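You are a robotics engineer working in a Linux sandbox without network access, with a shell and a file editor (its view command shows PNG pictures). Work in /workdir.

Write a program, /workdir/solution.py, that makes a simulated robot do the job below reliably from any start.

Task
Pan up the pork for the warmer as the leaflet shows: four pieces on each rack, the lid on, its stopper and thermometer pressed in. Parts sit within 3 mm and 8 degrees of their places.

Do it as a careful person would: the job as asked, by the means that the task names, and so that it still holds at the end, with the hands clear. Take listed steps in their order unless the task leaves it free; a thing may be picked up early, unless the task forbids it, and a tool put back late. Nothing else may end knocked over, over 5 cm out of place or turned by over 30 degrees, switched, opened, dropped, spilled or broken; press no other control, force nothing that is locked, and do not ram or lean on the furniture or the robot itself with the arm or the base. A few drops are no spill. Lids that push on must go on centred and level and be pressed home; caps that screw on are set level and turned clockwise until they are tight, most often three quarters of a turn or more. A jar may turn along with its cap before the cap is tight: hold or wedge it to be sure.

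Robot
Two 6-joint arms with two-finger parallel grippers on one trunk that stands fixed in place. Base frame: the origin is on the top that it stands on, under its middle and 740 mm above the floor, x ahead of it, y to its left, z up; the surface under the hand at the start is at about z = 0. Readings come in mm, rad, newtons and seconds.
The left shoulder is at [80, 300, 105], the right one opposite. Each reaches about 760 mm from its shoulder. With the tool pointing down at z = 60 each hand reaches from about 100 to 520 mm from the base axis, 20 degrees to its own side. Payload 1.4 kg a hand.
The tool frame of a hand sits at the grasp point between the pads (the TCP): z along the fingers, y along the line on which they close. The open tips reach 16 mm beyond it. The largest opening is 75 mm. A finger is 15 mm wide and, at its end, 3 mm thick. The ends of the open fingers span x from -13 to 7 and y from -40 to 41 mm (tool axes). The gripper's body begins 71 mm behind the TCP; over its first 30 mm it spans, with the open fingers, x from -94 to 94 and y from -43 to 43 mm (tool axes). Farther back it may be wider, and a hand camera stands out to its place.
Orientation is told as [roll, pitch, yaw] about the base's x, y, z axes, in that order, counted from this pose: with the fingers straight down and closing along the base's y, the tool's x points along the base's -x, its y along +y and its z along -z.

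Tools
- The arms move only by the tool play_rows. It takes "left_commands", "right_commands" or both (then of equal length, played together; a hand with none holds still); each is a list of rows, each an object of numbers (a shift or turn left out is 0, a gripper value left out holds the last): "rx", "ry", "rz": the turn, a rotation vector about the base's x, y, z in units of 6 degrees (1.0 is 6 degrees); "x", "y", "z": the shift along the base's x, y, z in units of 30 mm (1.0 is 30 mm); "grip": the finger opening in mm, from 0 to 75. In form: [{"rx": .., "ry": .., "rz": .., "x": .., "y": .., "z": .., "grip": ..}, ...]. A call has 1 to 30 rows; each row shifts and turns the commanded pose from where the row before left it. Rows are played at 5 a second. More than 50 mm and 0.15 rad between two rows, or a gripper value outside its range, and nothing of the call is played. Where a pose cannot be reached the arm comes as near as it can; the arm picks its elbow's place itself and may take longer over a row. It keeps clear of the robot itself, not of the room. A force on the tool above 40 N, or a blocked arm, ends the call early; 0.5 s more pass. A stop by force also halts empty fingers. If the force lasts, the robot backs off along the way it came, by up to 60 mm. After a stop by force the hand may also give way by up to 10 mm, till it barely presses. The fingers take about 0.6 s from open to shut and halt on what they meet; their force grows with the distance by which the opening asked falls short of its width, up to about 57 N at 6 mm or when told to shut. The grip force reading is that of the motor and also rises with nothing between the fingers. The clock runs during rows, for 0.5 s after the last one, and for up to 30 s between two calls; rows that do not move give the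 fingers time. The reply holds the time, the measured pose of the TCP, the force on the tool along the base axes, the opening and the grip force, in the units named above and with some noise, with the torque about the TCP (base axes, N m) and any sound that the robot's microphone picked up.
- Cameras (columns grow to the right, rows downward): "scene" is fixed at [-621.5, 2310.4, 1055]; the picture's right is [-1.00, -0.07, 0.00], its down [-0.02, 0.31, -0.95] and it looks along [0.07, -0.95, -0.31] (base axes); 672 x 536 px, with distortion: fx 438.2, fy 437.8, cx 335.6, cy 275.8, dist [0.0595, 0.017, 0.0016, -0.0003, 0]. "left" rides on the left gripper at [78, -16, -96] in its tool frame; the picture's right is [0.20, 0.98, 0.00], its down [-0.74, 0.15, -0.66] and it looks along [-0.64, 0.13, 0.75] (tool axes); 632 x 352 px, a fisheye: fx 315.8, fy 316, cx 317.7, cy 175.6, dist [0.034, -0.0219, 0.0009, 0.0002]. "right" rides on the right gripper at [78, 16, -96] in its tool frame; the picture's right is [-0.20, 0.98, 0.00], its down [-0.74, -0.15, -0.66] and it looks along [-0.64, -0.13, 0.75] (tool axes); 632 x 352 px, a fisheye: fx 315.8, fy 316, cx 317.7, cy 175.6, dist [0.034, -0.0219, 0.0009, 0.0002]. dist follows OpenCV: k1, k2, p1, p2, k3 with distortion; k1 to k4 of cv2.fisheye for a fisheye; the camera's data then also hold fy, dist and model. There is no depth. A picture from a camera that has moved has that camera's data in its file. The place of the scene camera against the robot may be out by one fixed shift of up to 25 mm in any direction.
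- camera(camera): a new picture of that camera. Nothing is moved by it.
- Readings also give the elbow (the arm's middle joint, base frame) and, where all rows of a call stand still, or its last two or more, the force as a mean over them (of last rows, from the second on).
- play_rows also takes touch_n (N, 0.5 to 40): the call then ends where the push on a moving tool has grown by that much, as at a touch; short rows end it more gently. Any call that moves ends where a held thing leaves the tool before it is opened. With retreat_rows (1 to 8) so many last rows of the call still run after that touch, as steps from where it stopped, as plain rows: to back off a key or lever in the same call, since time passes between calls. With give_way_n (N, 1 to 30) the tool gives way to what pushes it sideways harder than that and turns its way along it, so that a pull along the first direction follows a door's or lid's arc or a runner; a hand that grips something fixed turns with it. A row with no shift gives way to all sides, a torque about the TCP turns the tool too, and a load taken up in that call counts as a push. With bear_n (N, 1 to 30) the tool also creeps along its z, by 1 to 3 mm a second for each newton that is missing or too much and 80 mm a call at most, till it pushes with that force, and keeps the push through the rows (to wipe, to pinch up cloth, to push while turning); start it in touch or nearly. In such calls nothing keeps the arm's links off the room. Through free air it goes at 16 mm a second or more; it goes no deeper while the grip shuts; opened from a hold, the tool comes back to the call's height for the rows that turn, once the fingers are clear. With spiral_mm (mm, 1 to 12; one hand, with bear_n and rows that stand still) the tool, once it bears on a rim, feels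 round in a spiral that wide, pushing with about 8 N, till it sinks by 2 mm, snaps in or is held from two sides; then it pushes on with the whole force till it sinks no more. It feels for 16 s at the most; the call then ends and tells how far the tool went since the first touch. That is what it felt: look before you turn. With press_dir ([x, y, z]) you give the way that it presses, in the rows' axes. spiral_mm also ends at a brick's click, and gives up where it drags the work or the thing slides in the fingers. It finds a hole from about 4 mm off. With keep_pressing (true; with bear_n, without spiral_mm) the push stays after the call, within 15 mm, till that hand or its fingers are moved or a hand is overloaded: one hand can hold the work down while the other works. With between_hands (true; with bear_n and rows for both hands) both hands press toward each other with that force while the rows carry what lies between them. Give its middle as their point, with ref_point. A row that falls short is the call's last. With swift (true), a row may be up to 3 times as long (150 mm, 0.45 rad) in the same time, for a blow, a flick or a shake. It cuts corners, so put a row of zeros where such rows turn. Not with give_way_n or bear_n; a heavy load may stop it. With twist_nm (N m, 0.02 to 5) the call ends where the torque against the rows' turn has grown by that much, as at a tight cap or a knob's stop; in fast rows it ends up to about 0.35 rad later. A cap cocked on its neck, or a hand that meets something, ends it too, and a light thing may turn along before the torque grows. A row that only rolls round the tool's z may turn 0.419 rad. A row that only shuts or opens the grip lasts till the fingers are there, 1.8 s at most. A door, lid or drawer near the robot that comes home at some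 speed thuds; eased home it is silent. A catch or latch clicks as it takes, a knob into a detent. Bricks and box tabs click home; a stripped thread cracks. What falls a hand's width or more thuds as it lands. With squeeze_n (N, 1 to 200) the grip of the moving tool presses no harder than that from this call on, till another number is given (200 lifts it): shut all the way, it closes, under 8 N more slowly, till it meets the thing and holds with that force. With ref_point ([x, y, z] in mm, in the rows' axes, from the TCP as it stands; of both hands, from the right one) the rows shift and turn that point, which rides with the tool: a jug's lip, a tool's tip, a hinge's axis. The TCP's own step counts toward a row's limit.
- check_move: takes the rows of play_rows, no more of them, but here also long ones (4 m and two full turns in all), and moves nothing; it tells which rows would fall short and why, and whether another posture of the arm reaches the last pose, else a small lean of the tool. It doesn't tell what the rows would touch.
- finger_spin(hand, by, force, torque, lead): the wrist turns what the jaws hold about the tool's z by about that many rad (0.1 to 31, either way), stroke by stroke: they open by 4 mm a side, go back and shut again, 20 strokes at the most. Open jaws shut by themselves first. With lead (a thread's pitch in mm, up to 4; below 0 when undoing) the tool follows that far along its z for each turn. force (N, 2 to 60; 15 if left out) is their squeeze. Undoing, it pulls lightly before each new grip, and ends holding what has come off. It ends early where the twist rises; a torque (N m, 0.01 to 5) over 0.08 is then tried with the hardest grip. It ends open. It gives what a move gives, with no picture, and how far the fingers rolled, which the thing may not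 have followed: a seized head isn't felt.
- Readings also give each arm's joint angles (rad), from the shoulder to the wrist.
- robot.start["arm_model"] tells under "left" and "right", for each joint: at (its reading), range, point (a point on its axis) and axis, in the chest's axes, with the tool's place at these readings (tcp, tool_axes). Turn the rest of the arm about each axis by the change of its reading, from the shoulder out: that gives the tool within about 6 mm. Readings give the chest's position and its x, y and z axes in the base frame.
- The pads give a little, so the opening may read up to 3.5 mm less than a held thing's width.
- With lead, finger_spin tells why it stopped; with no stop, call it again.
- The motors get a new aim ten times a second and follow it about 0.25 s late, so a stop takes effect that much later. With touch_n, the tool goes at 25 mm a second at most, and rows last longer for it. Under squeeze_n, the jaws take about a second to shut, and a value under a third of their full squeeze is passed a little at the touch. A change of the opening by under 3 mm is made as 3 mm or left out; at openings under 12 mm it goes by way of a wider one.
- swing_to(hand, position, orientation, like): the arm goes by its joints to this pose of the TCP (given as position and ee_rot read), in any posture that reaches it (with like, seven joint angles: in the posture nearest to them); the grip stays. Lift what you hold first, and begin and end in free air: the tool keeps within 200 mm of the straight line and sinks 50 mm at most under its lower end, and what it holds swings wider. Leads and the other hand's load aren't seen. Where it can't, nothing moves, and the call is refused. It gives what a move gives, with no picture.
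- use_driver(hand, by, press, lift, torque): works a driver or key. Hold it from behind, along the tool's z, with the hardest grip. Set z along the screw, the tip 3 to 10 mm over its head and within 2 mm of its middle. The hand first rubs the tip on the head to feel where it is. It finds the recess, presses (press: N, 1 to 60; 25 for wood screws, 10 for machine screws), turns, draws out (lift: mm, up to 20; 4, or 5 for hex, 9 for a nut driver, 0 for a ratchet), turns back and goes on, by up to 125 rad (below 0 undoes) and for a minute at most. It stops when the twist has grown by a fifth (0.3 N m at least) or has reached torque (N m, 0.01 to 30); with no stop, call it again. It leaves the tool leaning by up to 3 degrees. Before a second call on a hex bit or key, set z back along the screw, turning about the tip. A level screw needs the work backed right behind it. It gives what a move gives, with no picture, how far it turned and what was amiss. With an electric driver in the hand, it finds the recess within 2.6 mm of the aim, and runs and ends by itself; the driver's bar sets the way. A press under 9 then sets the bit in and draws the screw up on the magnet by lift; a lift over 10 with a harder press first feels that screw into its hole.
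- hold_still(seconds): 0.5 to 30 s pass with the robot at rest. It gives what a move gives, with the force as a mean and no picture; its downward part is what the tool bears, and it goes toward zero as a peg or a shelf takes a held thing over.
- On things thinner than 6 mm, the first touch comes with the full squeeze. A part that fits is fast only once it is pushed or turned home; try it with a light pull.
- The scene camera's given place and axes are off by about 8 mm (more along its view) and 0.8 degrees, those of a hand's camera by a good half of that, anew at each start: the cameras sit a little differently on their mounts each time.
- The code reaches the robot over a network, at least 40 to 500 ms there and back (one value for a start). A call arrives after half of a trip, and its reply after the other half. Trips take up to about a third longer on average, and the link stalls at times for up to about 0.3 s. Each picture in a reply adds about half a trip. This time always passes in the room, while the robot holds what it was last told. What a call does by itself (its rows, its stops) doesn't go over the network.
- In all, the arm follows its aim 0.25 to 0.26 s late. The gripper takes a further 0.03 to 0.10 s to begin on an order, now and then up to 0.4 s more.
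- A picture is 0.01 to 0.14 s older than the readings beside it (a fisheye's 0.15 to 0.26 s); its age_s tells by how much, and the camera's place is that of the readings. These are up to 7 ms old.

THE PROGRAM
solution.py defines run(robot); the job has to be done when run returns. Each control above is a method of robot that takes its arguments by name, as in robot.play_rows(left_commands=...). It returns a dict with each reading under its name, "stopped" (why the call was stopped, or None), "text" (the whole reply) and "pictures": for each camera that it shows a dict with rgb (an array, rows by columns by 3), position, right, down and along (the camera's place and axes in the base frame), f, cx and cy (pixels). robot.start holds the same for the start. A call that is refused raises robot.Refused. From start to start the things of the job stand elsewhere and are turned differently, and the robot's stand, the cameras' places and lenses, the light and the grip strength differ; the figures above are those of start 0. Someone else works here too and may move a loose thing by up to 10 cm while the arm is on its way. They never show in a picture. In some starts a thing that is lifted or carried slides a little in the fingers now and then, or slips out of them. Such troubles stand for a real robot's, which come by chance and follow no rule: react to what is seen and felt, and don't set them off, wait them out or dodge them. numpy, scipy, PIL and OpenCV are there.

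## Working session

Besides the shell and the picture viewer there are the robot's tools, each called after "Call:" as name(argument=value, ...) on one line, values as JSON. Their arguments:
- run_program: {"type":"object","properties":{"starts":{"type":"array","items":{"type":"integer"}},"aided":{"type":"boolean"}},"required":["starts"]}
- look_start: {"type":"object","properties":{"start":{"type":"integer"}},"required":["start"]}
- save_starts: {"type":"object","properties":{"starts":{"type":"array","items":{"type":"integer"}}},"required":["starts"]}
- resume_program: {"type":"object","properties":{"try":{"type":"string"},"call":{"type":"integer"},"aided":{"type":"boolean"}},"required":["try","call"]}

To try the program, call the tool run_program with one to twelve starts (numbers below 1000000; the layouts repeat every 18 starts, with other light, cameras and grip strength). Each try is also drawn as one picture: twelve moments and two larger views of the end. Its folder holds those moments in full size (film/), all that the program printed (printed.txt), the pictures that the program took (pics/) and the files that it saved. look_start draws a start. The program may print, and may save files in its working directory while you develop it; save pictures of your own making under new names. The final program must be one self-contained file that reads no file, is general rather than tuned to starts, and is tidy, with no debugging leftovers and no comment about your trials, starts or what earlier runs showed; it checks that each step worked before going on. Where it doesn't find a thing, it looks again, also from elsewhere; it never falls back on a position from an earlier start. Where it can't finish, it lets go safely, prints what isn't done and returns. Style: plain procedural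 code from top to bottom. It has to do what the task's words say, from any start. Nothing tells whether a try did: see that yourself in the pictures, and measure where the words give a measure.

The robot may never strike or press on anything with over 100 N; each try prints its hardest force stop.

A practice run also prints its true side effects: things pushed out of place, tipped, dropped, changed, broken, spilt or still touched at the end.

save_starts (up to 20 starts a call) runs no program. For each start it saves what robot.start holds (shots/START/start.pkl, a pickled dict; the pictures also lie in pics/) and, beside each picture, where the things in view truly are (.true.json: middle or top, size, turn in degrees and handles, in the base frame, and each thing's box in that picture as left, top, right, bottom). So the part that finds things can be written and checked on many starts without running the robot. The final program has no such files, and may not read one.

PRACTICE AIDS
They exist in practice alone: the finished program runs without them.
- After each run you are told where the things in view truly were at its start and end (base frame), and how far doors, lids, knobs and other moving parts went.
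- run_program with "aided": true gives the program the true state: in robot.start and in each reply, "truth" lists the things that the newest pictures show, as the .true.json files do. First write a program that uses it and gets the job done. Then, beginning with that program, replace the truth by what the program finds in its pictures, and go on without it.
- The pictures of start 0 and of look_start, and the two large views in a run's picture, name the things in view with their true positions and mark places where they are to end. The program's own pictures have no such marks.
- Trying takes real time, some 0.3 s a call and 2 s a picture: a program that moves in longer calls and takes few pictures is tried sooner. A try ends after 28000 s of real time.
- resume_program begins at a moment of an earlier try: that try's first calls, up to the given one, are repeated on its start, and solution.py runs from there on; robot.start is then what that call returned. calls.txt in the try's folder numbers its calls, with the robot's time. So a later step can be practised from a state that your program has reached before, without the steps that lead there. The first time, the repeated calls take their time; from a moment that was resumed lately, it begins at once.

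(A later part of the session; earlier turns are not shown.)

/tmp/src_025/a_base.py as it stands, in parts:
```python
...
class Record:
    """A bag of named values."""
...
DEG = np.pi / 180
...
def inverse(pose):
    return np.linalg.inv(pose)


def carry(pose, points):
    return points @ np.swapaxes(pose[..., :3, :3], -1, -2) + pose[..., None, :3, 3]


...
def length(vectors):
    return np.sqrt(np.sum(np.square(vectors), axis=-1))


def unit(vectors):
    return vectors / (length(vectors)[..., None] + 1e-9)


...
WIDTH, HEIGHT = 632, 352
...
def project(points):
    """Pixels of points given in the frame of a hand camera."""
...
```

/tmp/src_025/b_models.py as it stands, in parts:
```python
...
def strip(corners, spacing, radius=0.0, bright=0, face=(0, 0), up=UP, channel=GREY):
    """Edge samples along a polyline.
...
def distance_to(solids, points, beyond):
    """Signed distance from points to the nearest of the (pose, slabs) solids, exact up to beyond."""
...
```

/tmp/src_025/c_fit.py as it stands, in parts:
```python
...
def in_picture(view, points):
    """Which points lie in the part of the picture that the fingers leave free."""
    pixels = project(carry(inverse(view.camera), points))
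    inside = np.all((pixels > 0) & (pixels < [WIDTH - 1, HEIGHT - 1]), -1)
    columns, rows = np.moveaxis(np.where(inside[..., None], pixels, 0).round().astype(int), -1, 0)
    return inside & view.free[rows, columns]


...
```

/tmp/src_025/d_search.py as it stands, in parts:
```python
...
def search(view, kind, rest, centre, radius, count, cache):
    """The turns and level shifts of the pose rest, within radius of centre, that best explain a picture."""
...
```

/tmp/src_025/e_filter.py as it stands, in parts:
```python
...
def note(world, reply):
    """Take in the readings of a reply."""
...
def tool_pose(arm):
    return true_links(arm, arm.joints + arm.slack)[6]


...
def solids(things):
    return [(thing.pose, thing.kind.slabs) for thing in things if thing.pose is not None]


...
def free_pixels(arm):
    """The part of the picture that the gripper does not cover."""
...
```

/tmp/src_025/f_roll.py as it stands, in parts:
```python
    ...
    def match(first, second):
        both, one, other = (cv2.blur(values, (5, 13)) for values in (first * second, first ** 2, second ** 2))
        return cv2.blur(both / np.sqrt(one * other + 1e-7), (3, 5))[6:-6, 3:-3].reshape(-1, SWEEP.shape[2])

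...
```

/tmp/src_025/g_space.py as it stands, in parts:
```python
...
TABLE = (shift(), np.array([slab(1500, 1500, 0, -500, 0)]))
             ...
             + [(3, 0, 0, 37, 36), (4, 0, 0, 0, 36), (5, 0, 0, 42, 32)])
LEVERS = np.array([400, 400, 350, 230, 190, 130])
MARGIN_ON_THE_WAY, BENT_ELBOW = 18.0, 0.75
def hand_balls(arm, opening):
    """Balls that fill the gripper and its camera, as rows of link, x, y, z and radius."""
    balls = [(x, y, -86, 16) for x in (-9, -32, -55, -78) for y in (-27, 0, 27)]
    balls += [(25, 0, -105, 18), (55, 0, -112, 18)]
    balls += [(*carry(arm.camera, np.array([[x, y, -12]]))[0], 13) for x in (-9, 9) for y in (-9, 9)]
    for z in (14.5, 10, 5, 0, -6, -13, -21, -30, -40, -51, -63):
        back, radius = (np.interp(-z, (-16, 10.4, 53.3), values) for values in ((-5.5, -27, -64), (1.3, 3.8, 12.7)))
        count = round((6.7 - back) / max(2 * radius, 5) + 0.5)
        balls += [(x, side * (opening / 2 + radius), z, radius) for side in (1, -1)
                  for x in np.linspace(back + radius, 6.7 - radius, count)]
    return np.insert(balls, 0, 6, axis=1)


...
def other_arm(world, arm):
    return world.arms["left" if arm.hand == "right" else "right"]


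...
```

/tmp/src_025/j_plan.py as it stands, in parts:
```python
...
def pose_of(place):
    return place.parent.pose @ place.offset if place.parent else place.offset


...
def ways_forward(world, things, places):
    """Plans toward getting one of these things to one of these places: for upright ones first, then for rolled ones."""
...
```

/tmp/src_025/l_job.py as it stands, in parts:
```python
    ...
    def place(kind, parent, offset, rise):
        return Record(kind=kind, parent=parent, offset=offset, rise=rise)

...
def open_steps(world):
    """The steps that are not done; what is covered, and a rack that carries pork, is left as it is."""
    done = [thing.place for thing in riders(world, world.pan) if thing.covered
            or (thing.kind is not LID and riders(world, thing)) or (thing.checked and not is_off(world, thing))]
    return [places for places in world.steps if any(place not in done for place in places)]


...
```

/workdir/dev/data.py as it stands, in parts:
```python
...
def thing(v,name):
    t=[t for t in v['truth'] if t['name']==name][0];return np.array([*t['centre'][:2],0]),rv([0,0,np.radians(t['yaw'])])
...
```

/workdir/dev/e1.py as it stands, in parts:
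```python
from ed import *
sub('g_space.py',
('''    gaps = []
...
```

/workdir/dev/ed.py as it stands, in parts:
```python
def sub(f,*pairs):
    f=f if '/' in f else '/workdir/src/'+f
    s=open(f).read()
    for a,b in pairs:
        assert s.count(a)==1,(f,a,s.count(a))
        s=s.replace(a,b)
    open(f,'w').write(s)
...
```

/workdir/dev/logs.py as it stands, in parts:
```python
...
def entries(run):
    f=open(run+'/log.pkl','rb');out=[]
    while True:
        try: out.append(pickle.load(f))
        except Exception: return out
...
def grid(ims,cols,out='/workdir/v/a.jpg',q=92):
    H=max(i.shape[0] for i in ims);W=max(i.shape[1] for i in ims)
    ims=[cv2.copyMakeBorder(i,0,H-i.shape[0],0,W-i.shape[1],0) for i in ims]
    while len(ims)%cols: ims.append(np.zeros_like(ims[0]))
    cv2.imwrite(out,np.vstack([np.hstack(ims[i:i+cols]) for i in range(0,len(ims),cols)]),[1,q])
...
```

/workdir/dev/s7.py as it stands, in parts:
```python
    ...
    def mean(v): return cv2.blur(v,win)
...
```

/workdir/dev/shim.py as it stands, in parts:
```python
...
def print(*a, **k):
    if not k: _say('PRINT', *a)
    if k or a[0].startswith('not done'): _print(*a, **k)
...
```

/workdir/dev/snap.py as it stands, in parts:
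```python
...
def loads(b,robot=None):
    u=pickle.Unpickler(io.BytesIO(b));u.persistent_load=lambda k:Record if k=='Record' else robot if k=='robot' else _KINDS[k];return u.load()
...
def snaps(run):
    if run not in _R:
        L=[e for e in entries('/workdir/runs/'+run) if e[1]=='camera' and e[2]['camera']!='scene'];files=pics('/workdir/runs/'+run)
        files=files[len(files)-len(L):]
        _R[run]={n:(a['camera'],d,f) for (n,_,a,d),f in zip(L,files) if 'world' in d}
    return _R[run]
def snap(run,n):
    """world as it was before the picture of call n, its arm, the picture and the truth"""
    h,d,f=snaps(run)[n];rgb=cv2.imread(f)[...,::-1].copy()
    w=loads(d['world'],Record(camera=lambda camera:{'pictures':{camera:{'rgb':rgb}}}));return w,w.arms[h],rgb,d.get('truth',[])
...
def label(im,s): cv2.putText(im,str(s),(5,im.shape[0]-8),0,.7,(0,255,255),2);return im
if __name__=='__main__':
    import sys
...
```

View /workdir/runs/025_start89/film.png

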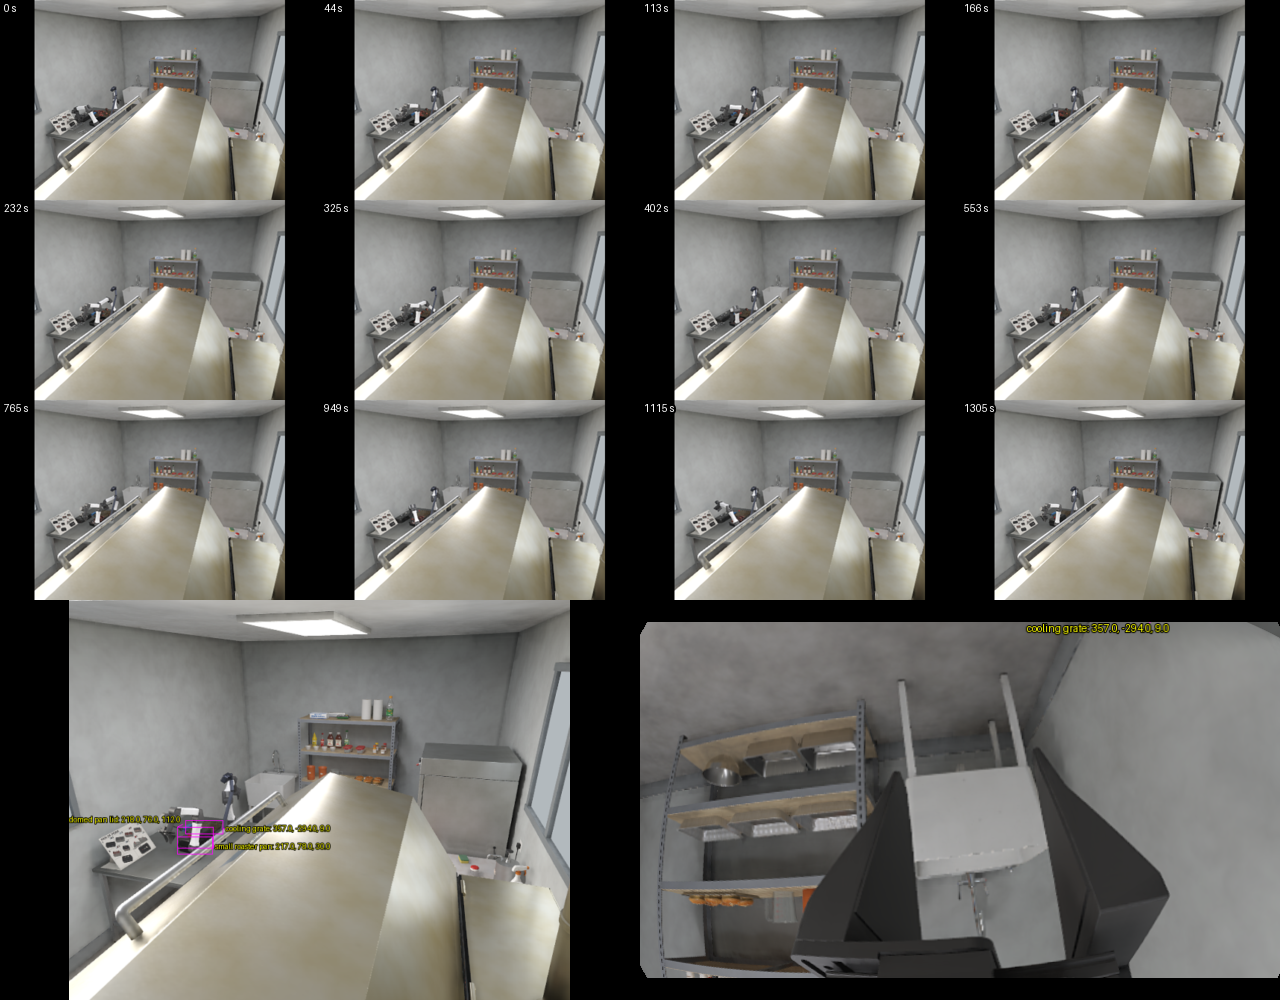

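```bash
cd /workdir; cat > dev/og.py <<'EOF'
from snap import *
import sys,glob
res=[]
P=np.array([(0,0,16),(-94,0,-54),(-94,0,-100),(78,0,-96),(0,0,-100)],float)
for p in sorted(glob.glob('/workdir/runs/02[45]_*')):
    run=p.split('/')[-1]
    for n,(h,d,f) in snaps(run).items():
        w=loads(d['world']);arm=w.arms[h];o=other_arm(w,arm)
        cam=tool_pose(arm)@arm.camera;T=tool_pose(o)
        v=Record(camera=cam,free=np.ones((HEIGHT,WIDTH),bool))
        pts=carry(T,P)
        if in_picture(v,pts).all():
            v.free=free_pixels(arm)
            if in_picture(v,pts).all():
                ray=T[:3,3]-cam[:3,3];res.append((length(ray)/abs(unit(ray)@T[:3,1])**2,run,n,length(ray),abs(unit(ray)@T[:3,1])))
    _R=globals()['snaps'].__globals__['_R'];_R.clear()
res.sort()
for r in res[:10]: print(r)
ims=[]
for r in res[:4]:
    w,arm,rgb,_=snap(r[1],r[2]);o=other_arm(w,arm);cam=tool_pose(arm)@arm.camera;T=tool_pose(o)
    pts=carry(T,np.array([(x,s*(o.opening/2+y),z) for s in(1,-1) for x,y,z in [(6.7,0,16),(-64,12,-53),(-94,10,-54)]]+[(-94,0,-71),(-94,0,-101)]))
    u=project(carry(inverse(cam),pts));c=u.mean(0);sc=6
    M=np.array([[sc,0,450-sc*c[0]],[0,sc,350-sc*c[1]]])
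    im=cv2.warpAffine((255*(rgb[...,::-1]/255)**.6).astype(np.uint8),M,(900,700),flags=cv2.INTER_CUBIC)
    for k,q in enumerate(u): cv2.circle(im,tuple((M@np.r_[q,1]).round().astype(int).tolist()),4,[(0,255,0),(0,255,255),(0,0,255)][k%3] if k<6 else (255,0,0),-1)
    ims.append(im)
grid(ims,2)
EOF
OMP_NUM_THREADS=1 timeout 550 python3 dev/og.py
```

```text
(np.float64(1688.967504761168), '024_start68', 583, np.float64(761.3552682894147), np.float64(0.6714026199814415))
(np.float64(1716.989083028869), '025_start77', 578, np.float64(551.5810980747115), np.float64(0.5667883573397203))
(np.float64(1742.386715561556), '024_start67', 547, np.float64(647.2623573338853), np.float64(0.6094918457664414))
(np.float64(1747.4481746075328), '025_start75', 723, np.float64(600.6560055356863), np.float64(0.5862876684069284))
(np.float64(2294.1865274011247), '024_start66', 666, np.float64(680.4031599643711), np.float64(0.5445889166589116))
(np.float64(2317.8159774034734), '024_start78', 589, np.float64(651.6428877205399), np.float64(0.5302312911226117))
(np.float64(2331.143345391244), '025_start91', 685, np.float64(911.8658835447596), np.float64(0.6254332900777706))
(np.float64(2348.3827990611003), '024_start82', 467, np.float64(700.978656535836), np.float64(0.5463462317569698))
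(np.float64(2360.2849640343725), '025_start89', 689, np.float64(508.4129408578742), np.float64(0.4641155059203133))
(np.float64(2463.4922871499302), '024_start73', 1129, np.float64(645.5872979168452), np.float64(0.5119197499489967))
```

View /workdir/v/a.jpg

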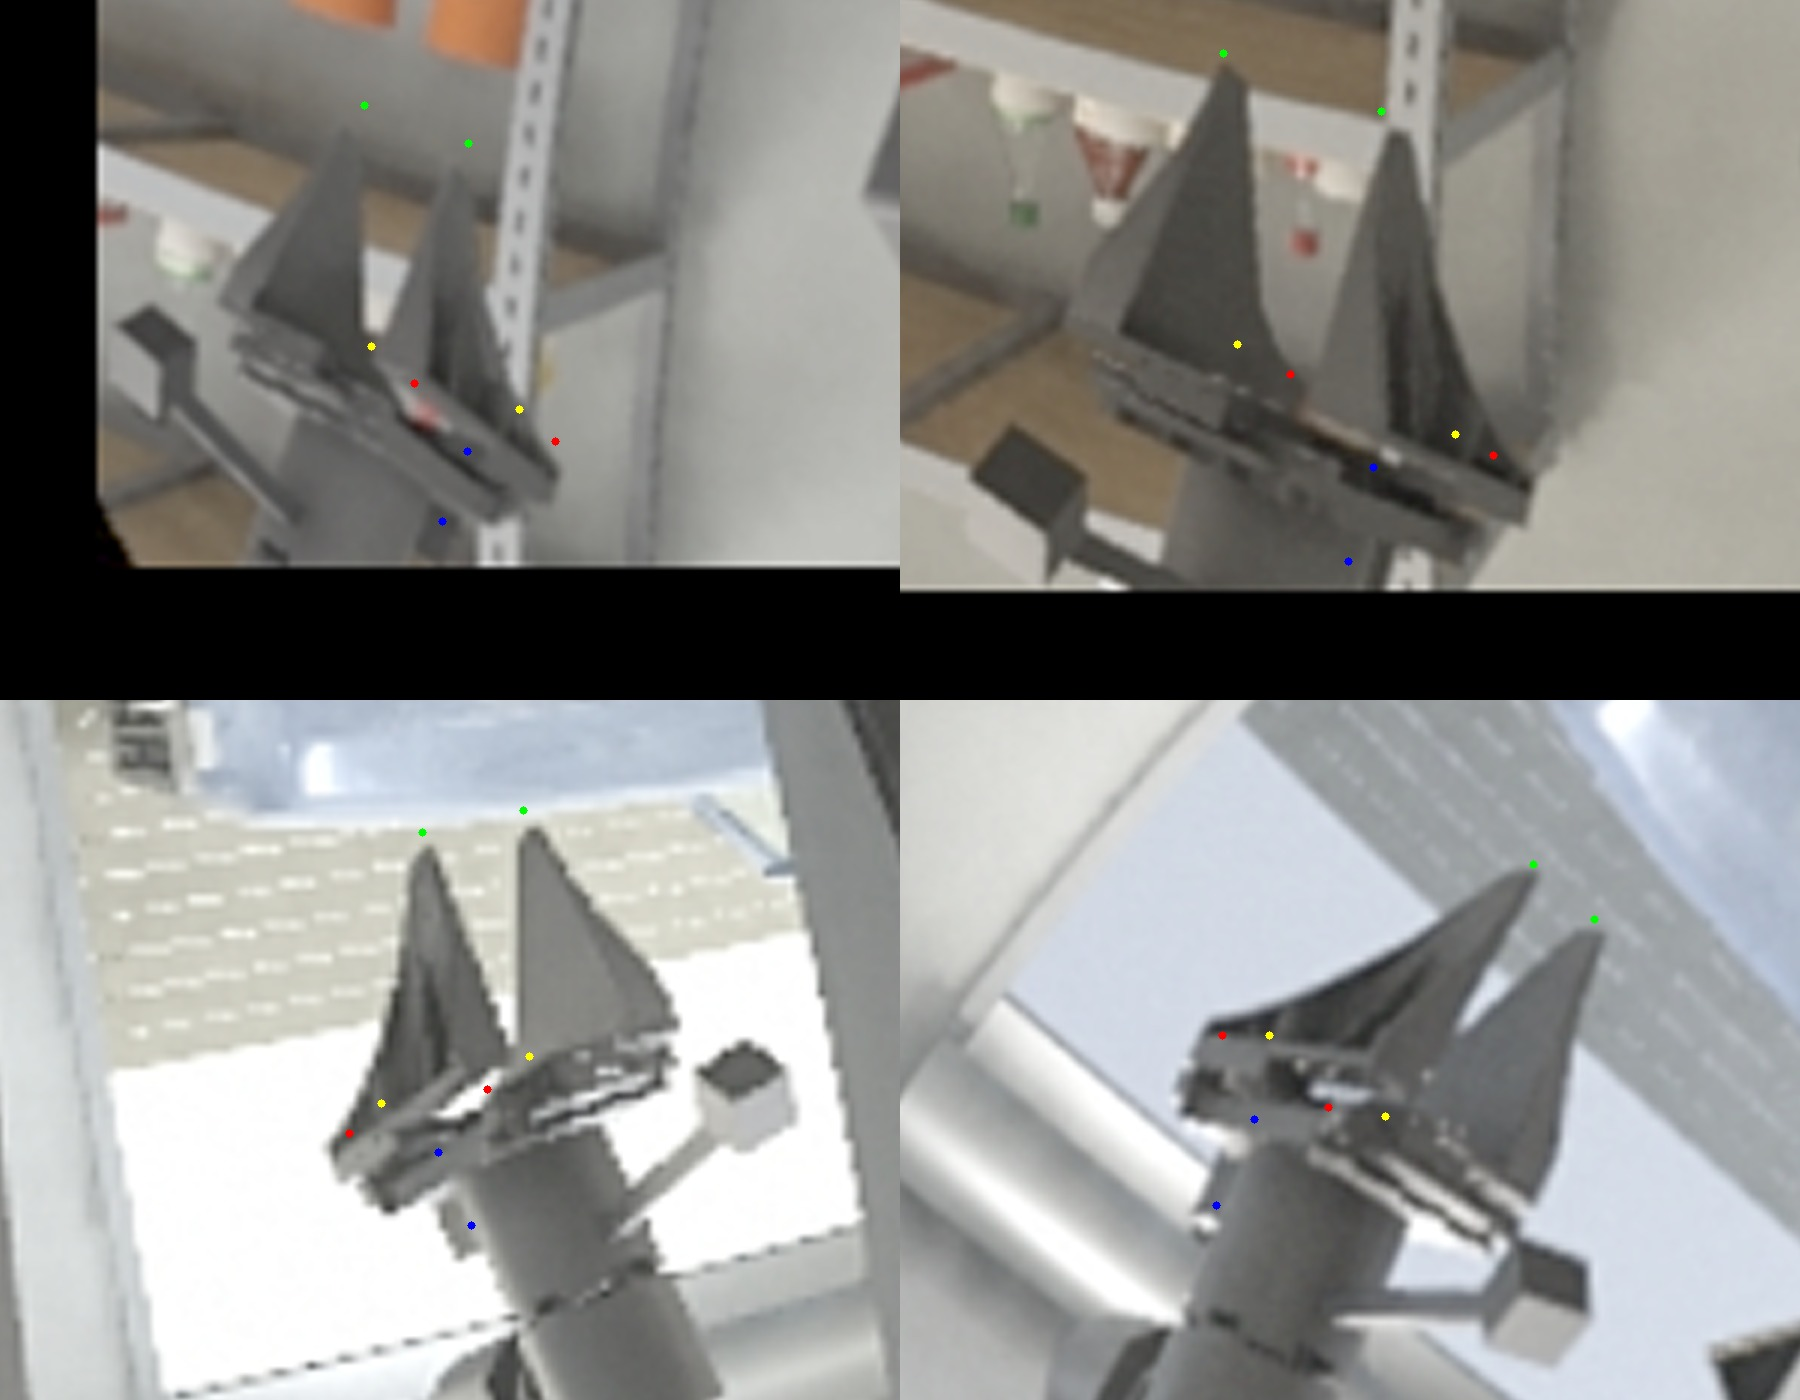

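```bash
cd /workdir; cat > dev/blk4.py <<'EOF'
from snap import *
import sys,glob
np.set_printoptions(precision=1,suppress=True,linewidth=220)
for p in sorted(sum([glob.glob(f'/workdir/runs/{a}_*') for a in sys.argv[1:]],[])):
    w=None;last=-9
    for n,name,k,d in entries(p):
        if 'world' in d: w=loads(d['world'])
        if w is None or name!='play_rows': continue
        note(w,d);arm=w.arms['left' if 'left_commands' in k else 'right'];tool=tool_pose(arm)
        if tool[2,3]>230: continue
        C=np.array([(-94,s*(arm.opening/2+y),-54) for s in(1,-1) for y in (2,13,24)]);c=carry(tool,C)
        best=min([(distance_to(s,c,12).min(),nm,distance_to(s,c,12).argmin()) for nm,s in [('table',[TABLE])]+[(t.kind.name,solids([t])) for t in w.things if t.pose is not None and t is not arm.held]])
        if best[0]<2.5:
            F=np.array(d[arm.hand+'_wrist_force']);t=np.array(d[arm.hand+'_ft_torque'])
            print(p[-11:],n,best[1],'%.1f'%best[0],best[2],'lean %.0f'%(np.arccos(-tool[2,2])/DEG),F,'tq %.1f'%length(t),arm.held and arm.held.kind.name)
EOF
OMP_NUM_THREADS=1 timeout 550 python3 dev/blk4.py 024 025 022 021
```

```text
021_start56 422 pan 2.0 5 lean 22 [1.2 2.1 3.8] tq 0.1 None
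021_start57 900 lid -2.3 5 lean 53 [-0.6  0.3  1.7] tq 0.1 thermometer
021_start57 901 lid -4.4 5 lean 51 [-0.2  0.6 -0.8] tq 0.0 thermometer
021_start65 543 table -0.5 5 lean 41 [ 0.  -0.1  1.4] tq 0.1 None
021_start65 544 table -0.0 5 lean 41 [ 0.8 -1.8  3.7] tq 0.4 None
021_start65 545 table -0.8 5 lean 41 [ 0.3 -1.5  4.6] tq 0.5 None
021_start65 546 table -0.2 5 lean 41 [ 1.2 -2.6  5.7] tq 0.7 None
021_start65 547 table -0.8 5 lean 41 [-1.2 -0.6  2.9] tq 0.3 None
021_start65 548 table -0.1 5 lean 41 [-0.9 -1.   4.8] tq 0.4 None
021_start65 550 table -0.4 5 lean 41 [-1.4  0.1  0.8] tq 0.1 None
021_start65 559 table 1.5 5 lean 41 [ 0.9 -0.1 -2.3] tq 0.1 pork
021_start65 560 table -0.5 5 lean 41 [-0.1 -0.3 -0.7] tq 0.1 pork
021_start65 561 table -0.2 5 lean 41 [ 0.5  0.1 -0.8] tq 0.0 pork
021_start65 722 lid -0.2 2 lean 29 [ 0.1  0.4 -0.4] tq 0.0 None
024_start71 489 grate -0.5 2 lean 40 [-5.1 -3.2 10.7] tq 1.4 None
024_start71 490 grate -1.1 1 lean 39 [-7.6 -6.6 18.4] tq 2.3 None
024_start71 491 grate -1.8 1 lean 40 [-5.9 -6.3 19.5] tq 2.3 None
024_start71 492 grate -1.3 2 lean 40 [-6.5 -6.5 22.4] tq 2.7 None
024_start71 493 grate -2.1 2 lean 40 [-3.5 -6.7 21.4] tq 2.5 None
024_start71 495 grate -1.2 2 lean 41 [-5.4 -5.8 23.3] tq 2.9 None
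024_start81 751 pan 2.0 2 lean 24 [0.1 0.7 0.5] tq 0.0 None
024_start81 780 pan 1.8 2 lean 24 [-0.2 -0.2 -0.2] tq 0.0 None
024_start81 781 pan 1.7 2 lean 24 [-0.5  1.7 -0.2] tq 0.0 None
024_start81 783 pan 2.0 2 lean 24 [-0.8 -0.1 -0.3] tq 0.0 None
024_start81 808 pan 0.3 2 lean 25 [-5.  -2.9 11.9] tq 1.3 None
024_start81 809 pan -0.7 2 lean 25 [-7.6 -6.8 24.5] tq 2.9 None
024_start81 810 pan 0.8 2 lean 24 [-4.  -2.8 11.4] tq 1.4 None
024_start81 811 pan 0.2 2 lean 24 [-3.5 -3.9 12.1] tq 1.5 None
024_start81 812 pan 1.5 2 lean 25 [0.1 0.4 1.4] tq 0.1 None
024_start81 935 grate 0.4 5 lean 40 [-1.3 -1.1  0.3] tq 0.2 pork
024_start81 937 grate -1.5 5 lean 42 [-4.  -3.5  7.8] tq 1.2 pork
024_start81 938 grate -1.3 5 lean 42 [-5.  -4.5 15.1] tq 2.1 pork
024_start81 939 grate -0.3 5 lean 43 [-1.  -0.2  1. ] tq 0.4 pork
024_start81 940 grate -0.9 5 lean 44 [ 1.3 -0.7  2.2] tq 0.3 pork
025_start77 423 pork 2.3 2 lean 51 [ 0.4  0.  -1.1] tq 0.0 None
025_start83 340 table -1.0 5 lean 41 [-3.3  1.   0. ] tq 0.1 None
025_start83 341 table -0.3 5 lean 41 [-1.5  0.1  0.2] tq 0.1 None
025_start83 342 table 0.2 5 lean 41 [ 0.7 -0.9  3. ] tq 0.4 None
025_start83 343 table -0.7 5 lean 41 [-1.3  0.2  2.7] tq 0.2 None
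025_start83 344 table -0.2 5 lean 41 [ 1.2 -0.7  3.8] tq 0.5 None
025_start83 345 table 0.3 5 lean 41 [ 1.6 -2.   2.1] tq 0.3 None
025_start83 346 table -0.2 5 lean 41 [-0.1 -1.2  1.8] tq 0.2 None
025_start89 472 grate 0.0 5 lean 40 [-3.4  4.8 10.5] tq 1.4 None
025_start89 473 grate -0.4 4 lean 39 [-6.5  6.2 17.1] tq 2.2 None
025_start89 474 grate -1.4 5 lean 39 [-7.7  6.6 22.3] tq 2.7 None
025_start89 475 grate -1.6 4 lean 40 [-8.9  8.3 24.6] tq 3.1 None
025_start89 476 grate -0.0 5 lean 39 [-3.3  6.  12.2] tq 1.6 None
025_start89 477 grate 0.3 5 lean 39 [-3.5  4.5 12.7] tq 1.6 None
025_start89 487 grate 0.3 1 lean 40 [-3.2 -5.1  8.9] tq 1.1 None
025_start89 488 grate -0.4 2 lean 40 [-5.6 -5.5 17.2] tq 2.1 None
025_start89 489 grate -1.4 2 lean 40 [-6.7 -5.7 22.3] tq 2.7 None
025_start89 490 grate -1.0 2 lean 40 [-9.3 -6.4 25.6] tq 3.2 None
025_start89 491 grate -0.0 1 lean 40 [-2.9 -3.9 11.9] tq 1.5 None
025_start89 492 grate -0.1 1 lean 40 [-3.1 -4.3 13. ] tq 1.6 None
025_start89 502 grate 0.6 4 lean 40 [-3.8  4.3 11.6] tq 1.5 None
025_start89 503 grate 0.2 5 lean 39 [-7.1  6.8 17.6] tq 2.4 None
025_start89 504 grate 1.6 5 lean 39 [ 0.4  1.3 -0.6] tq 0.0 None
025_start89 505 grate 1.4 5 lean 39 [ 0.7  0.3 -0.1] tq 0.0 None
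025_start89 515 grate 0.5 4 lean 40 [-3.7  5.9 11.2] tq 1.4 None
025_start89 516 grate -0.3 4 lean 38 [-5.9  7.3 19.5] tq 2.5 None
025_start89 517 grate -1.7 4 lean 39 [-7.8  8.  24.5] tq 3.0 None
025_start89 518 grate -1.9 5 lean 40 [-7.7  8.5 24.1] tq 3.1 None
025_start89 519 grate 0.5 4 lean 40 [-3.5  4.8 14.5] tq 1.6 None
025_start89 520 grate 0.5 4 lean 40 [-3.6  5.7 14.1] tq 1.7 None
025_start89 531 grate 0.4 2 lean 40 [-5.4 -4.9 10.7] tq 1.6 None
025_start89 532 grate -0.2 2 lean 39 [-7.4 -6.7 16.1] tq 2.2 None
025_start89 533 grate -1.7 2 lean 40 [-7.4 -6.2 22.5] tq 2.8 None
025_start89 534 grate -1.7 2 lean 40 [-7.2 -7.5 25.4] tq 3.1 None
025_start89 535 grate 0.1 1 lean 39 [-5.1 -5.  14.7] tq 1.8 None
025_start89 536 grate 0.1 1 lean 39 [-4.6 -4.  14. ] tq 1.9 None
025_start89 546 grate 1.0 1 lean 52 [-0.5 -0.6  0.6] tq 0.0 None
025_start89 547 grate 0.5 1 lean 52 [-1.4  0.1  0.5] tq 0.0 None
025_start89 566 lid 1.0 2 lean 22 [-0.6  0.2 -1.3] tq 0.0 pork
025_start89 568 lid -0.3 2 lean 22 [ 0.1  0.4 -1.2] tq 0.1 pork
025_start89 569 lid -0.5 1 lean 22 [-0.5 -0.9 -1.3] tq 0.1 pork
025_start89 570 lid -1.2 1 lean 22 [ 0.  -0.6 -0.4] tq 0.1 pork
025_start89 571 lid -6.2 2 lean 22 [-2.5 -0.8 -1.1] tq 0.1 pork
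025_start89 572 lid -5.3 2 lean 22 [0.1 0.3 0.1] tq 0.2 pork
025_start89 573 lid -3.6 2 lean 22 [-0.9  0.6 -0.2] tq 0.0 pork
```

```bash
cd /workdir; python3 - <<'EOF'
import sys
sys.path.insert(0,'dev')
from ed import *
sub('g_space.py',
('''                  for x in np.linspace(back + radius, 6.7 - radius, count)]
''','''                  for x in np.linspace(back + radius, 6.7 - radius, count)]
    balls += [(x, side * (opening / 2 + y), z, 5.5) for x, z in FINGER_HEEL for y in (5.5, 20) for side in (1, -1)]
'''),
('''LEVERS = ''','''FINGER_HEEL = ((-76, -54), (-90, -58))
LEVERS = '''))
EOF
cat > dev/rp.py <<'EOF'
# rp.py run [calls...] : re-plan at each PLAN line (or only at those calls)
from snap import *
import sys,re,time
np.set_printoptions(precision=1,suppress=True,linewidth=220)
def replan(run,only=None,pat=''):
    S=snaps(run)
    for l in open(f'/workdir/runs/{run}/dev.txt'):
        m=re.match(r'\[(\d+) .*PLAN (\w+) (.*?) (\d+) \[',l)
        if not m or (only and int(m[1]) not in only) or not re.search(pat,l): continue
        n=min([k for k in S if k>int(m[1])],default=None)
        if n is None: continue
        w=loads(S[n][1]['world']);w.pan=w.things[0];t=w.things[int(m[4])]
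        for u in w.things: vars(u).setdefault('misses',0)
        places=open_steps(w)[0];empty=[p for p in places if p not in [u.place for u in w.things]]
        t0=time.time();plan=next((p for p in ways_forward(w,[t],[t.place] if t.place else empty) if np.isfinite(p.cost)),None)
        print(run,l.strip()[:130],'\n     NEW',end=' ')
        if plan is None: print('NONE');continue
        T=plan.thing.pose@plan.grasp
        print(plan.arm.hand,pose_of(plan.place)[:3,3],'' if plan.place.parent else 'RELAY','cost %.1f lean %.0f tilt %.0f heel %.0f  %.0fs'%(plan.cost,np.arccos(-T[2,2])/DEG,np.arcsin(T[2,1])/DEG,T[2,0],time.time()-t0),flush=True)
if __name__=='__main__':
    for a in sys.argv[1:]:
        run,*calls=a.split(',');replan(run,[int(c) for c in calls if c.isdigit()],''.join(c for c in calls if not c.isdigit()))
EOF
grep -h "PLAN" runs/024_start71/dev.txt | sed -n 10,16p | cut -c1-130; grep -h PLAN runs/025_start83/dev.txt | sed -n 8,14p | cut -c1-130;  grep -h PLAN runs/025_start77/dev.txt | sed -n 12,16p | cut -c1-130; grep -h PLAN runs/021_start57/dev.txt | tail -3 | cut -c1-130;  grep -h PLAN runs/021_start65/dev.txt | sed -n 12,22p | cut -c1-130
```

```text
[315 530s] PLAN right pork 8 [205. -23.  13.] -> [204. -22.  13.]  cost 2.3 lean 10 tilt -0 true 0 cpu 79
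[345 573s] PLAN left tall rack 3 [436. 389.   0.] -> [216.  83.   4.]  cost 0.8 lean 24 tilt 0 true 0 cpu 81
[375 623s] PLAN right pork 13 [ 243. -465.   14.] -> [205. -21.  65.]  cost 1.7 lean 6 tilt 4 true 17 cpu 83
[398 659s] PLAN right pork 12 [ 407. -508.    0.] -> [212.  43.  65.]  cost 1.9 lean 20 tilt 0 true 0 cpu 85
[428 707s] PLAN right pork 7 [ 553. -336.    0.] -> [368. -19.   0.] RELAY cost 4.8 lean 20 tilt 0 true 0 cpu 88
[453 746s] PLAN left pork 7 [367. -17.   0.] -> [222. 122.  65.]  cost 1.6 lean 20 tilt 0 true 0 cpu 91
[485 807s] PLAN right pork 11 [ 180. -298.    0.] -> [366.   5.   0.] RELAY cost 9.5 lean 40 tilt 0 true 0 cpu 102
[273 570s] PLAN right pork 7 [ 457. -158.    0.] -> [182. -44.  65.]  cost 1.3 lean 10 tilt 0 true 0 cpu 80
[301 627s] PLAN right pork 8 [ 465. -577.   11.] -> [ 189. -108.   65.]  cost 2.2 lean 26 tilt -0 true 14 cpu 82
[336 699s] PLAN right pork 10 [ 607. -448.    0.] -> [317.  32.   0.] RELAY cost 6.1 lean 41 tilt 10 true 0 cpu 86
[352 728s] PLAN right pork 10 [ 607. -449.    0.] -> [335.  92.   0.] RELAY cost 6.4 lean 31 tilt -10 true 0 cpu 89
[382 788s] PLAN left pork 10 [336.  89.   0.] -> [173.  37.  65.]  cost 1.8 lean 0 tilt 0 true 0 cpu 91
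[410 855s] PLAN right pork 12 [ 206. -258.   14.] -> [408.  30.   0.] RELAY cost 8.2 lean 22 tilt -17 true 19 cpu 102
[440 915s] PLAN left pork 12 [408.  29.   0.] -> [168. 101.  65.]  cost 2.0 lean 10 tilt 0 true 0 cpu 104
[366 596s] PLAN right pork 9 [ 545. -203.    0.] -> [322.  -5.  18.] RELAY cost 4.5 lean 14 tilt -10 true 0 cpu 94
[397 642s] PLAN left pork 9 [323.  -6.  18.] -> [327. 351.  65.]  cost 1.2 lean 10 tilt 0 true 0 cpu 96
[426 687s] PLAN left pork 14 [188. 217.   0.] -> [324. 141.  65.]  cost 5.9 lean 10 tilt 0 true 0 cpu 99
[458 734s] PLAN left pork 9 [326. 353.  65.] -> [328. 351.  65.]  cost 2.5 lean 20 tilt 0 true 0 cpu 101
[492 774s] PLAN left pork 9 [326. 351.  65.] -> [328. 351.  66.]  cost 2.5 lean 20 tilt 0 true 0 cpu 103
[918 1696s] PLAN left thermometer 16 [199. 146.   0.] -> [341. 181. 113.]  cost 2.4 lean 31 tilt -16 true 56 cpu 271
[927 1707s] PLAN left thermometer 16 [199. 146.   2.] -> [341. 181. 113.]  cost 2.7 lean 25 tilt 8 true 56 cpu 273
[975 1788s] PLAN left thermometer 16 [325. 170. 131.] -> [343. 182. 113.]  cost 4.0 lean 22 tilt -21 true 56 cpu 282
[376 607s] PLAN right pork 7 [ 453. -156.   -0.] -> [374. -54.   8.] TIP-65 cost 4.9 lean 22 tilt -22 true 0 cpu 97
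[389 633s] PLAN right pork 7 [ 454. -158.    0.] -> [177. -42.  65.]  cost 1.4 lean 10 tilt 0 true 0 cpu 98
[411 664s] PLAN right pork 8 [ 463. -577.   11.] -> [402.  11.   8.] TIP-65 cost 5.6 lean 22 tilt 21 true 14 cpu 102
[426 690s] PLAN right pork 10 [ 291. -605.    0.] -> [417. -49.   8.] TIP-65 cost 5.5 lean 24 tilt 22 true 0 cpu 105
[439 714s] PLAN right pork 10 [ 294. -603.    0.] -> [378. -59.   8.] TIP+65 cost 5.1 lean 22 tilt -22 true 0 cpu 109
[452 737s] PLAN right pork 10 [ 293. -603.    0.] -> [ 186. -106.   65.]  cost 1.6 lean 20 tilt 0 true 0 cpu 110
[477 773s] PLAN right pork 8 [ 466. -579.   10.] -> [327.  63.   0.] RELAY cost 5.2 lean 28 tilt -4 true 14 cpu 112
[509 824s] PLAN left pork 8 [325.  62.   0.] -> [168.  38.  65.]  cost 1.8 lean 0 tilt 0 true 0 cpu 115
[537 869s] PLAN right pork 9 [ 605. -446.   -0.] -> [346.  64.   0.] RELAY cost 6.4 lean 41 tilt 10 true 0 cpu 118
[568 920s] PLAN left pork 9 [346.  64.   0.] -> [350.  57.   8.] TIP+65 cost 5.9 lean 29 tilt -22 true 0 cpu 124
[582 948s] PLAN left pork 9 [344.  62.   0.] -> [160. 103.  65.]  cost 2.1 lean 10 tilt 0 true 0 cpu 125
```

```bash
cd /workdir; OMP_NUM_THREADS=1 timeout 570 python3 dev/rp.py 025_start89,468 024_start71,485 025_start83,336,410 025_start77,397,426 021_start65,537 & OMP_NUM_THREADS=1 timeout 570 python3 dev/rp.py "025_start74,lean [3-9][0-9]" "025_start80,lean [3-9][0-9]" "025_start97,lean [3-9][0-9]" "025_start99,lean [3-9][0-9]" "025_start91,lean [3-9][0-9]" "025_start75,lean [3-9][0-9]"> /tmp/o2; wait; cat /tmp/o2
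```

```text
025_start89 [468 738s] PLAN right pork 12 [ 177. -299.    0.] -> [383. -58.   0.] RELAY cost 7.8 lean 40 tilt 0 true 0 cpu 102 
     NEW right [383.8  22.2   0. ] RELAY cost 10.7 lean 25 tilt 15 heel 0  2s
024_start71 [485 807s] PLAN right pork 11 [ 180. -298.    0.] -> [366.   5.   0.] RELAY cost 9.5 lean 40 tilt 0 true 0 cpu 102 
     NEW right [389.  -37.5   0. ] RELAY cost 9.8 lean 31 tilt 10 heel 0  3s
025_start83 [336 699s] PLAN right pork 10 [ 607. -448.    0.] -> [317.  32.   0.] RELAY cost 6.1 lean 41 tilt 10 true 0 cpu 86 
     NEW right [329.4 -30.    0. ] RELAY cost 6.1 lean 31 tilt 10 heel 0  3s
025_start83 [410 855s] PLAN right pork 12 [ 206. -258.   14.] -> [408.  30.   0.] RELAY cost 8.2 lean 22 tilt -17 true 19 cpu 102 
     NEW right [348.4 -43.3   0. ] RELAY cost 8.1 lean 22 tilt -17 heel 0  5s
025_start77 [397 642s] PLAN left pork 9 [323.  -6.  18.] -> [327. 351.  65.]  cost 1.2 lean 10 tilt 0 true 0 cpu 96 
     NEW left [327.3 351.   65.2]  cost 1.2 lean 10 tilt 0 heel -0  0s
025_start77 [426 687s] PLAN left pork 14 [188. 217.   0.] -> [324. 141.  65.]  cost 5.9 lean 10 tilt 0 true 0 cpu 99 
     NEW left [324.2 141.   65.2]  cost 5.9 lean 10 tilt 0 heel -0  0s
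025_start74 [423 713s] PLAN right pork 12 [ 185. -189.   18.] -> [223. 129.  65.]  cost 2.1 lean 30 tilt 0 true 0 cpu 133 
     NEW right [223.1 129.2  65.3]  cost 2.4 lean 20 tilt 0 heel 0  0s
025_start74 [501 846s] PLAN right pork 9 [566. -41.   0.] -> [251.   9.  18.] RELAY cost 6.6 lean 41 tilt 10 true 0 cpu 142 
     NEW right [278.8 -21.7  18. ] RELAY cost 6.9 lean 41 tilt 10 heel -1  1s
025_start74 [712 1146s] PLAN left lid 4 [534. 228.   1.] -> [223. 234.  55.]  cost 1.4 lean 46 tilt 42 true 0 cpu 218 
     NEW left [223.  234.2  55.5]  cost 1.4 lean 46 tilt 42 heel -0  0s
025_start74 [806 1346s] PLAN right thermometer 16 [ 562. -142.    1.] -> [223. 159. 112.]  cost 1.2 lean 30 tilt 1 true 0 cpu 246 
     NEW right [223.  159.4 111.7]  cost 1.2 lean 30 tilt 1 heel -0  1s
025_start80 [494 896s] PLAN right pork 7 [606.   6.   0.] -> [273.  -9.  18.] RELAY cost 6.4 lean 41 tilt -10 true 0 cpu 101 
     NEW right [284.1 -11.5  18. ] RELAY cost 6.4 lean 41 tilt -10 heel -1  1s
025_start80 [567 1030s] PLAN left lid 4 [582. 203.   1.] -> [290. 254.  55.]  cost 3.7 lean 44 tilt 35 true 0 cpu 146 
     NEW left [290.3 253.7  55.5]  cost 3.7 lean 44 tilt 35 heel -0  5s
025_start80 [598 1123s] PLAN right stopper 15 [593. -94.   1.] -> [135.  77.   0.] RELAY cost 6.2 lean 33 tilt -1 true 0 cpu 158 
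     NEW right [139.4 125.1   0. ] RELAY cost 6.2 lean 33 tilt -1 heel -1  3s
025_start80 [671 1274s] PLAN right thermometer 16 [ 569. -187.    1.] -> [290. 182. 113.]  cost 1.9 lean 42 tilt 1 true 0 cpu 175 
     NEW right [290.4 181.8 113. ]  cost 1.9 lean 42 tilt 1 heel -1  1s
025_start97 [77 158s] PLAN left pork 14 [414. -55.  18.] -> [329. 215.  13.]  cost 1.3 lean 30 tilt 0 true 0 cpu 66 
     NEW left [328.6 215.2  13.2]  cost 1.3 lean 30 tilt 0 heel -0  0s
025_start97 [162 288s] PLAN right pork 8 [ 463. -180.   18.] -> [330. 150.  12.]  cost 3.2 lean 40 tilt 0 true 0 cpu 73 
     NEW right [329.7 150.2  12.4]  cost 3.2 lean 40 tilt 0 heel -1  0s
025_start97 [416 645s] PLAN right pork 10 [ 578. -151.    0.] -> [296.   6.  18.] RELAY cost 3.9 lean 30 tilt 0 true 0 cpu 95 
     NEW right [314.    9.8  18. ] RELAY cost 3.9 lean 30 tilt 0 heel -0  1s
025_start97 [474 731s] PLAN right pork 12 [527.  71.   0.] -> [332. -40.  18.] RELAY cost 8.6 lean 36 tilt 30 true 88 cpu 101 
     NEW right [299.1 -26.   18. ] RELAY cost 8.6 lean 36 tilt 30 heel -0  1s
025_start97 [622 945s] PLAN left lid 4 [614. 182.   0.] -> [268. 609.   0.] RELAY cost 4.9 lean 37 tilt -14 true 0 cpu 167 
     NEW left [168.3 584.4   0. ] RELAY cost 4.9 lean 37 tilt -14 heel -1  9s
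025_start97 [685 1097s] PLAN right stopper 15 [591. -48.   1.] -> [329. 182. 127.]  cost 2.8 lean 41 tilt -0 true 0 cpu 213 
     NEW right [329.4 182.1 126.9]  cost 2.8 lean 41 tilt -0 heel -1  0s
025_start97 [728 1183s] PLAN right thermometer 16 [ 330. -287.   62.] -> [118. -45.   2.] RELAY cost 15.0 lean 74 tilt 74 true 0 cpu 245 
     NEW right [ 122.3 -133.2   16.4] RELAY cost 15.1 lean 74 tilt 74 heel -0  9s
025_start97 [734 1211s] PLAN left thermometer 16 [ 330. -289.    1.] -> [330. 329. 113.]  cost 2.9 lean 48 tilt 1 true 0 cpu 253 
     NEW left [329.6 329.3 113. ]  cost 2.9 lean 48 tilt 1 heel -1  1s
025_start99 [158 340s] PLAN left pork 8 [372. -71.   0.] -> [207. 149.  13.]  cost 2.2 lean 30 tilt 0 true 0 cpu 74 
     NEW left [206.7 148.9  12.9]  cost 2.2 lean 30 tilt 0 heel -0  0s
025_start99 [283 573s] PLAN right pork 10 [ 557. -406.    0.] -> [206.  84.  65.]  cost 2.7 lean 30 tilt 0 true 0 cpu 84 
     NEW right [205.8  84.1  64.9]  cost 2.7 lean 30 tilt 0 heel -0  0s
025_start99 [336 676s] PLAN right pork 12 [ 193. -502.   -0.] -> [376. -75.   0.] TIP+48 cost 5.6 lean 31 tilt 24 true 124 cpu 91 
     NEW right [385.4 -66.3   0. ] RELAY cost 5.5 lean 31 tilt 24 heel -0  1s
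025_start99 [365 734s] PLAN left pork 12 [380. -72.   0.] -> [490. 192.   0.] TIP+48 cost 5.5 lean 31 tilt -24 true 88 cpu 93 
     NEW left [403.1 237.7   0. ] RELAY cost 5.4 lean 31 tilt -24 heel -0  2s
025_start99 [401 800s] PLAN left pork 12 [490. 190.   0.] -> [383. -68.   0.] TIP+48 cost 5.5 lean 31 tilt -24 true 41 cpu 96 
     NEW left [370.2 228.5   0. ] RELAY cost 5.5 lean 31 tilt -24 heel -0  1s
025_start99 [515 1008s] PLAN left lid 4 [619.  25.   0.] -> [489.  78.   0.] RELAY cost 4.9 lean 53 tilt -42 true 0 cpu 121 
     NEW left [475.2 128.8   0. ] RELAY cost 4.9 lean 55 tilt -49 heel -0  4s
025_start91 [152 276s] PLAN left pork 9 [ 397. -103.   18.] -> [316. 143.  13.]  cost 2.3 lean 40 tilt 0 true 0 cpu 74 
     NEW left [316.4 142.8  12.8]  cost 2.3 lean 40 tilt 0 heel -1  0s
025_start91 [372 647s] PLAN right pork 7 [633.   1.   0.] -> [305. -22.  18.] RELAY cost 6.5 lean 41 tilt -10 true 0 cpu 98 
     NEW right [293.4 -14.1  18. ] RELAY cost 6.5 lean 41 tilt -10 heel -1  1s
025_start91 [432 750s] PLAN right pork 13 [ 230. -315.    0.] -> [312. -48.  18.] TIP-48 cost 4.9 lean 31 tilt 24 true 124 cpu 103 
     NEW right [311.2 -35.4  18. ] RELAY cost 4.9 lean 31 tilt 24 heel 0  1s
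025_start91 [647 1072s] PLAN left lid 4 [596. 305.   0.] -> [317. 247.  55.]  cost 1.9 lean 39 tilt 28 true 0 cpu 127 
     NEW left [316.6 246.5  55.2]  cost 1.9 lean 39 tilt 28 heel -0  0s
025_start91 [680 1156s] PLAN right stopper 15 [ 506. -176.    2.] -> [316. 174. 127.]  cost 3.0 lean 40 tilt -1 true 0 cpu 148 
     NEW right [315.9 174.1 126.5]  cost 3.0 lean 40 tilt -1 heel -1  0s
025_start91 [719 1224s] PLAN left thermometer 16 [573. 107.   2.] -> [315. 320. 113.]  cost 1.6 lean 30 tilt 3 true 0 cpu 157 
     NEW left [314.8 320.3 112.7]  cost 1.6 lean 30 tilt 3 heel -1  1s
025_start75 [136 256s] PLAN left pork 12 [ 259. -127.   18.] -> [340. 357.  13.]  cost 1.7 lean 30 tilt 0 true 0 cpu 73 
     NEW left [340.3 356.6  12.5]  cost 1.7 lean 30 tilt 0 heel -0  0s
025_start75 [305 520s] PLAN left pork 10 [ 414. -140.   18.] -> [338. 213.  65.]  cost 2.3 lean 40 tilt 0 true 0 cpu 86 
     NEW left [337.9 212.7  65.2]  cost 2.3 lean 40 tilt 0 heel -1  0s
025_start75 [338 571s] PLAN right pork 9 [ 538. -223.    0.] -> [336. 148.  65.]  cost 3.3 lean 30 tilt 0 true 0 cpu 88 
     NEW right [336.4 147.8  64.8]  cost 3.3 lean 30 tilt 0 heel 0  0s
025_start75 [694 1135s] PLAN right thermometer 16 [724. -26.   1.] -> [110.  39.   2.] RELAY cost 13.7 lean 76 tilt -76 true 0 cpu 152 
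     NEW right [143.8  96.2   2.1] RELAY cost 13.1 lean 76 tilt 76 heel -0  4sTraceback (most recent call last):
  File "/workdir/dev/rp.py", line 22, in <module>
    run,*calls=a.split(',');replan(run,[int(c) for c in calls if c.isdigit()],''.join(c for c in calls if not c.isdigit()))
                            ~~~~~~^^^^^^^^^^^^^^^^^^^^^^^^^^^^^^^^^^^^^^^^^^^^^^^^^^^^^^^^^^^^^^^^^^^^^^^^^^^^^^^^^^^^^^^^^
  File "/workdir/dev/rp.py", line 15, in replan
    t0=time.time();plan=next((p for p in ways_forward(w,[t],[t.place] if t.place else empty) if np.isfinite(p.cost)),None)
                        ~~~~^^^^^^^^^^^^^^^^^^^^^^^^^^^^^^^^^^^^^^^^^^^^^^^^^^^^^^^^^^^^^^^^^^^^^^^^^^^^^^^^^^^^^^^^^^^^^^
  File "/workdir/dev/rp.py", line 15, in <genexpr>
    t0=time.time();plan=next((p for p in ways_forward(w,[t],[t.place] if t.place else empty) if np.isfinite(p.cost)),None)
                                         ~~~~~~~~~~~~^^^^^^^^^^^^^^^^^^^^^^^^^^^^^^^^^^^^^^^
  File "/workdir/src/j_plan.py", line 236, in ways_forward
    upright = [thing for thing in things if not suspected_roll(thing)]
                                                ~~~~~~~~~~~~~~^^^^^^^
  File "/workdir/src/f_roll.py", line 30, in suspected_roll
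    return np.sign(ROLLS[roll_odds(thing).argmax()])
                         ~~~~~~~~~^^^^^^^
  File "/workdir/src/f_roll.py", line 24, in roll_odds
    odds = thing.odds * thing.shape_odds
                        ^^^^^^^^^^^^^^^^
AttributeError: 'Record' object has no attribute 'shape_odds'
```

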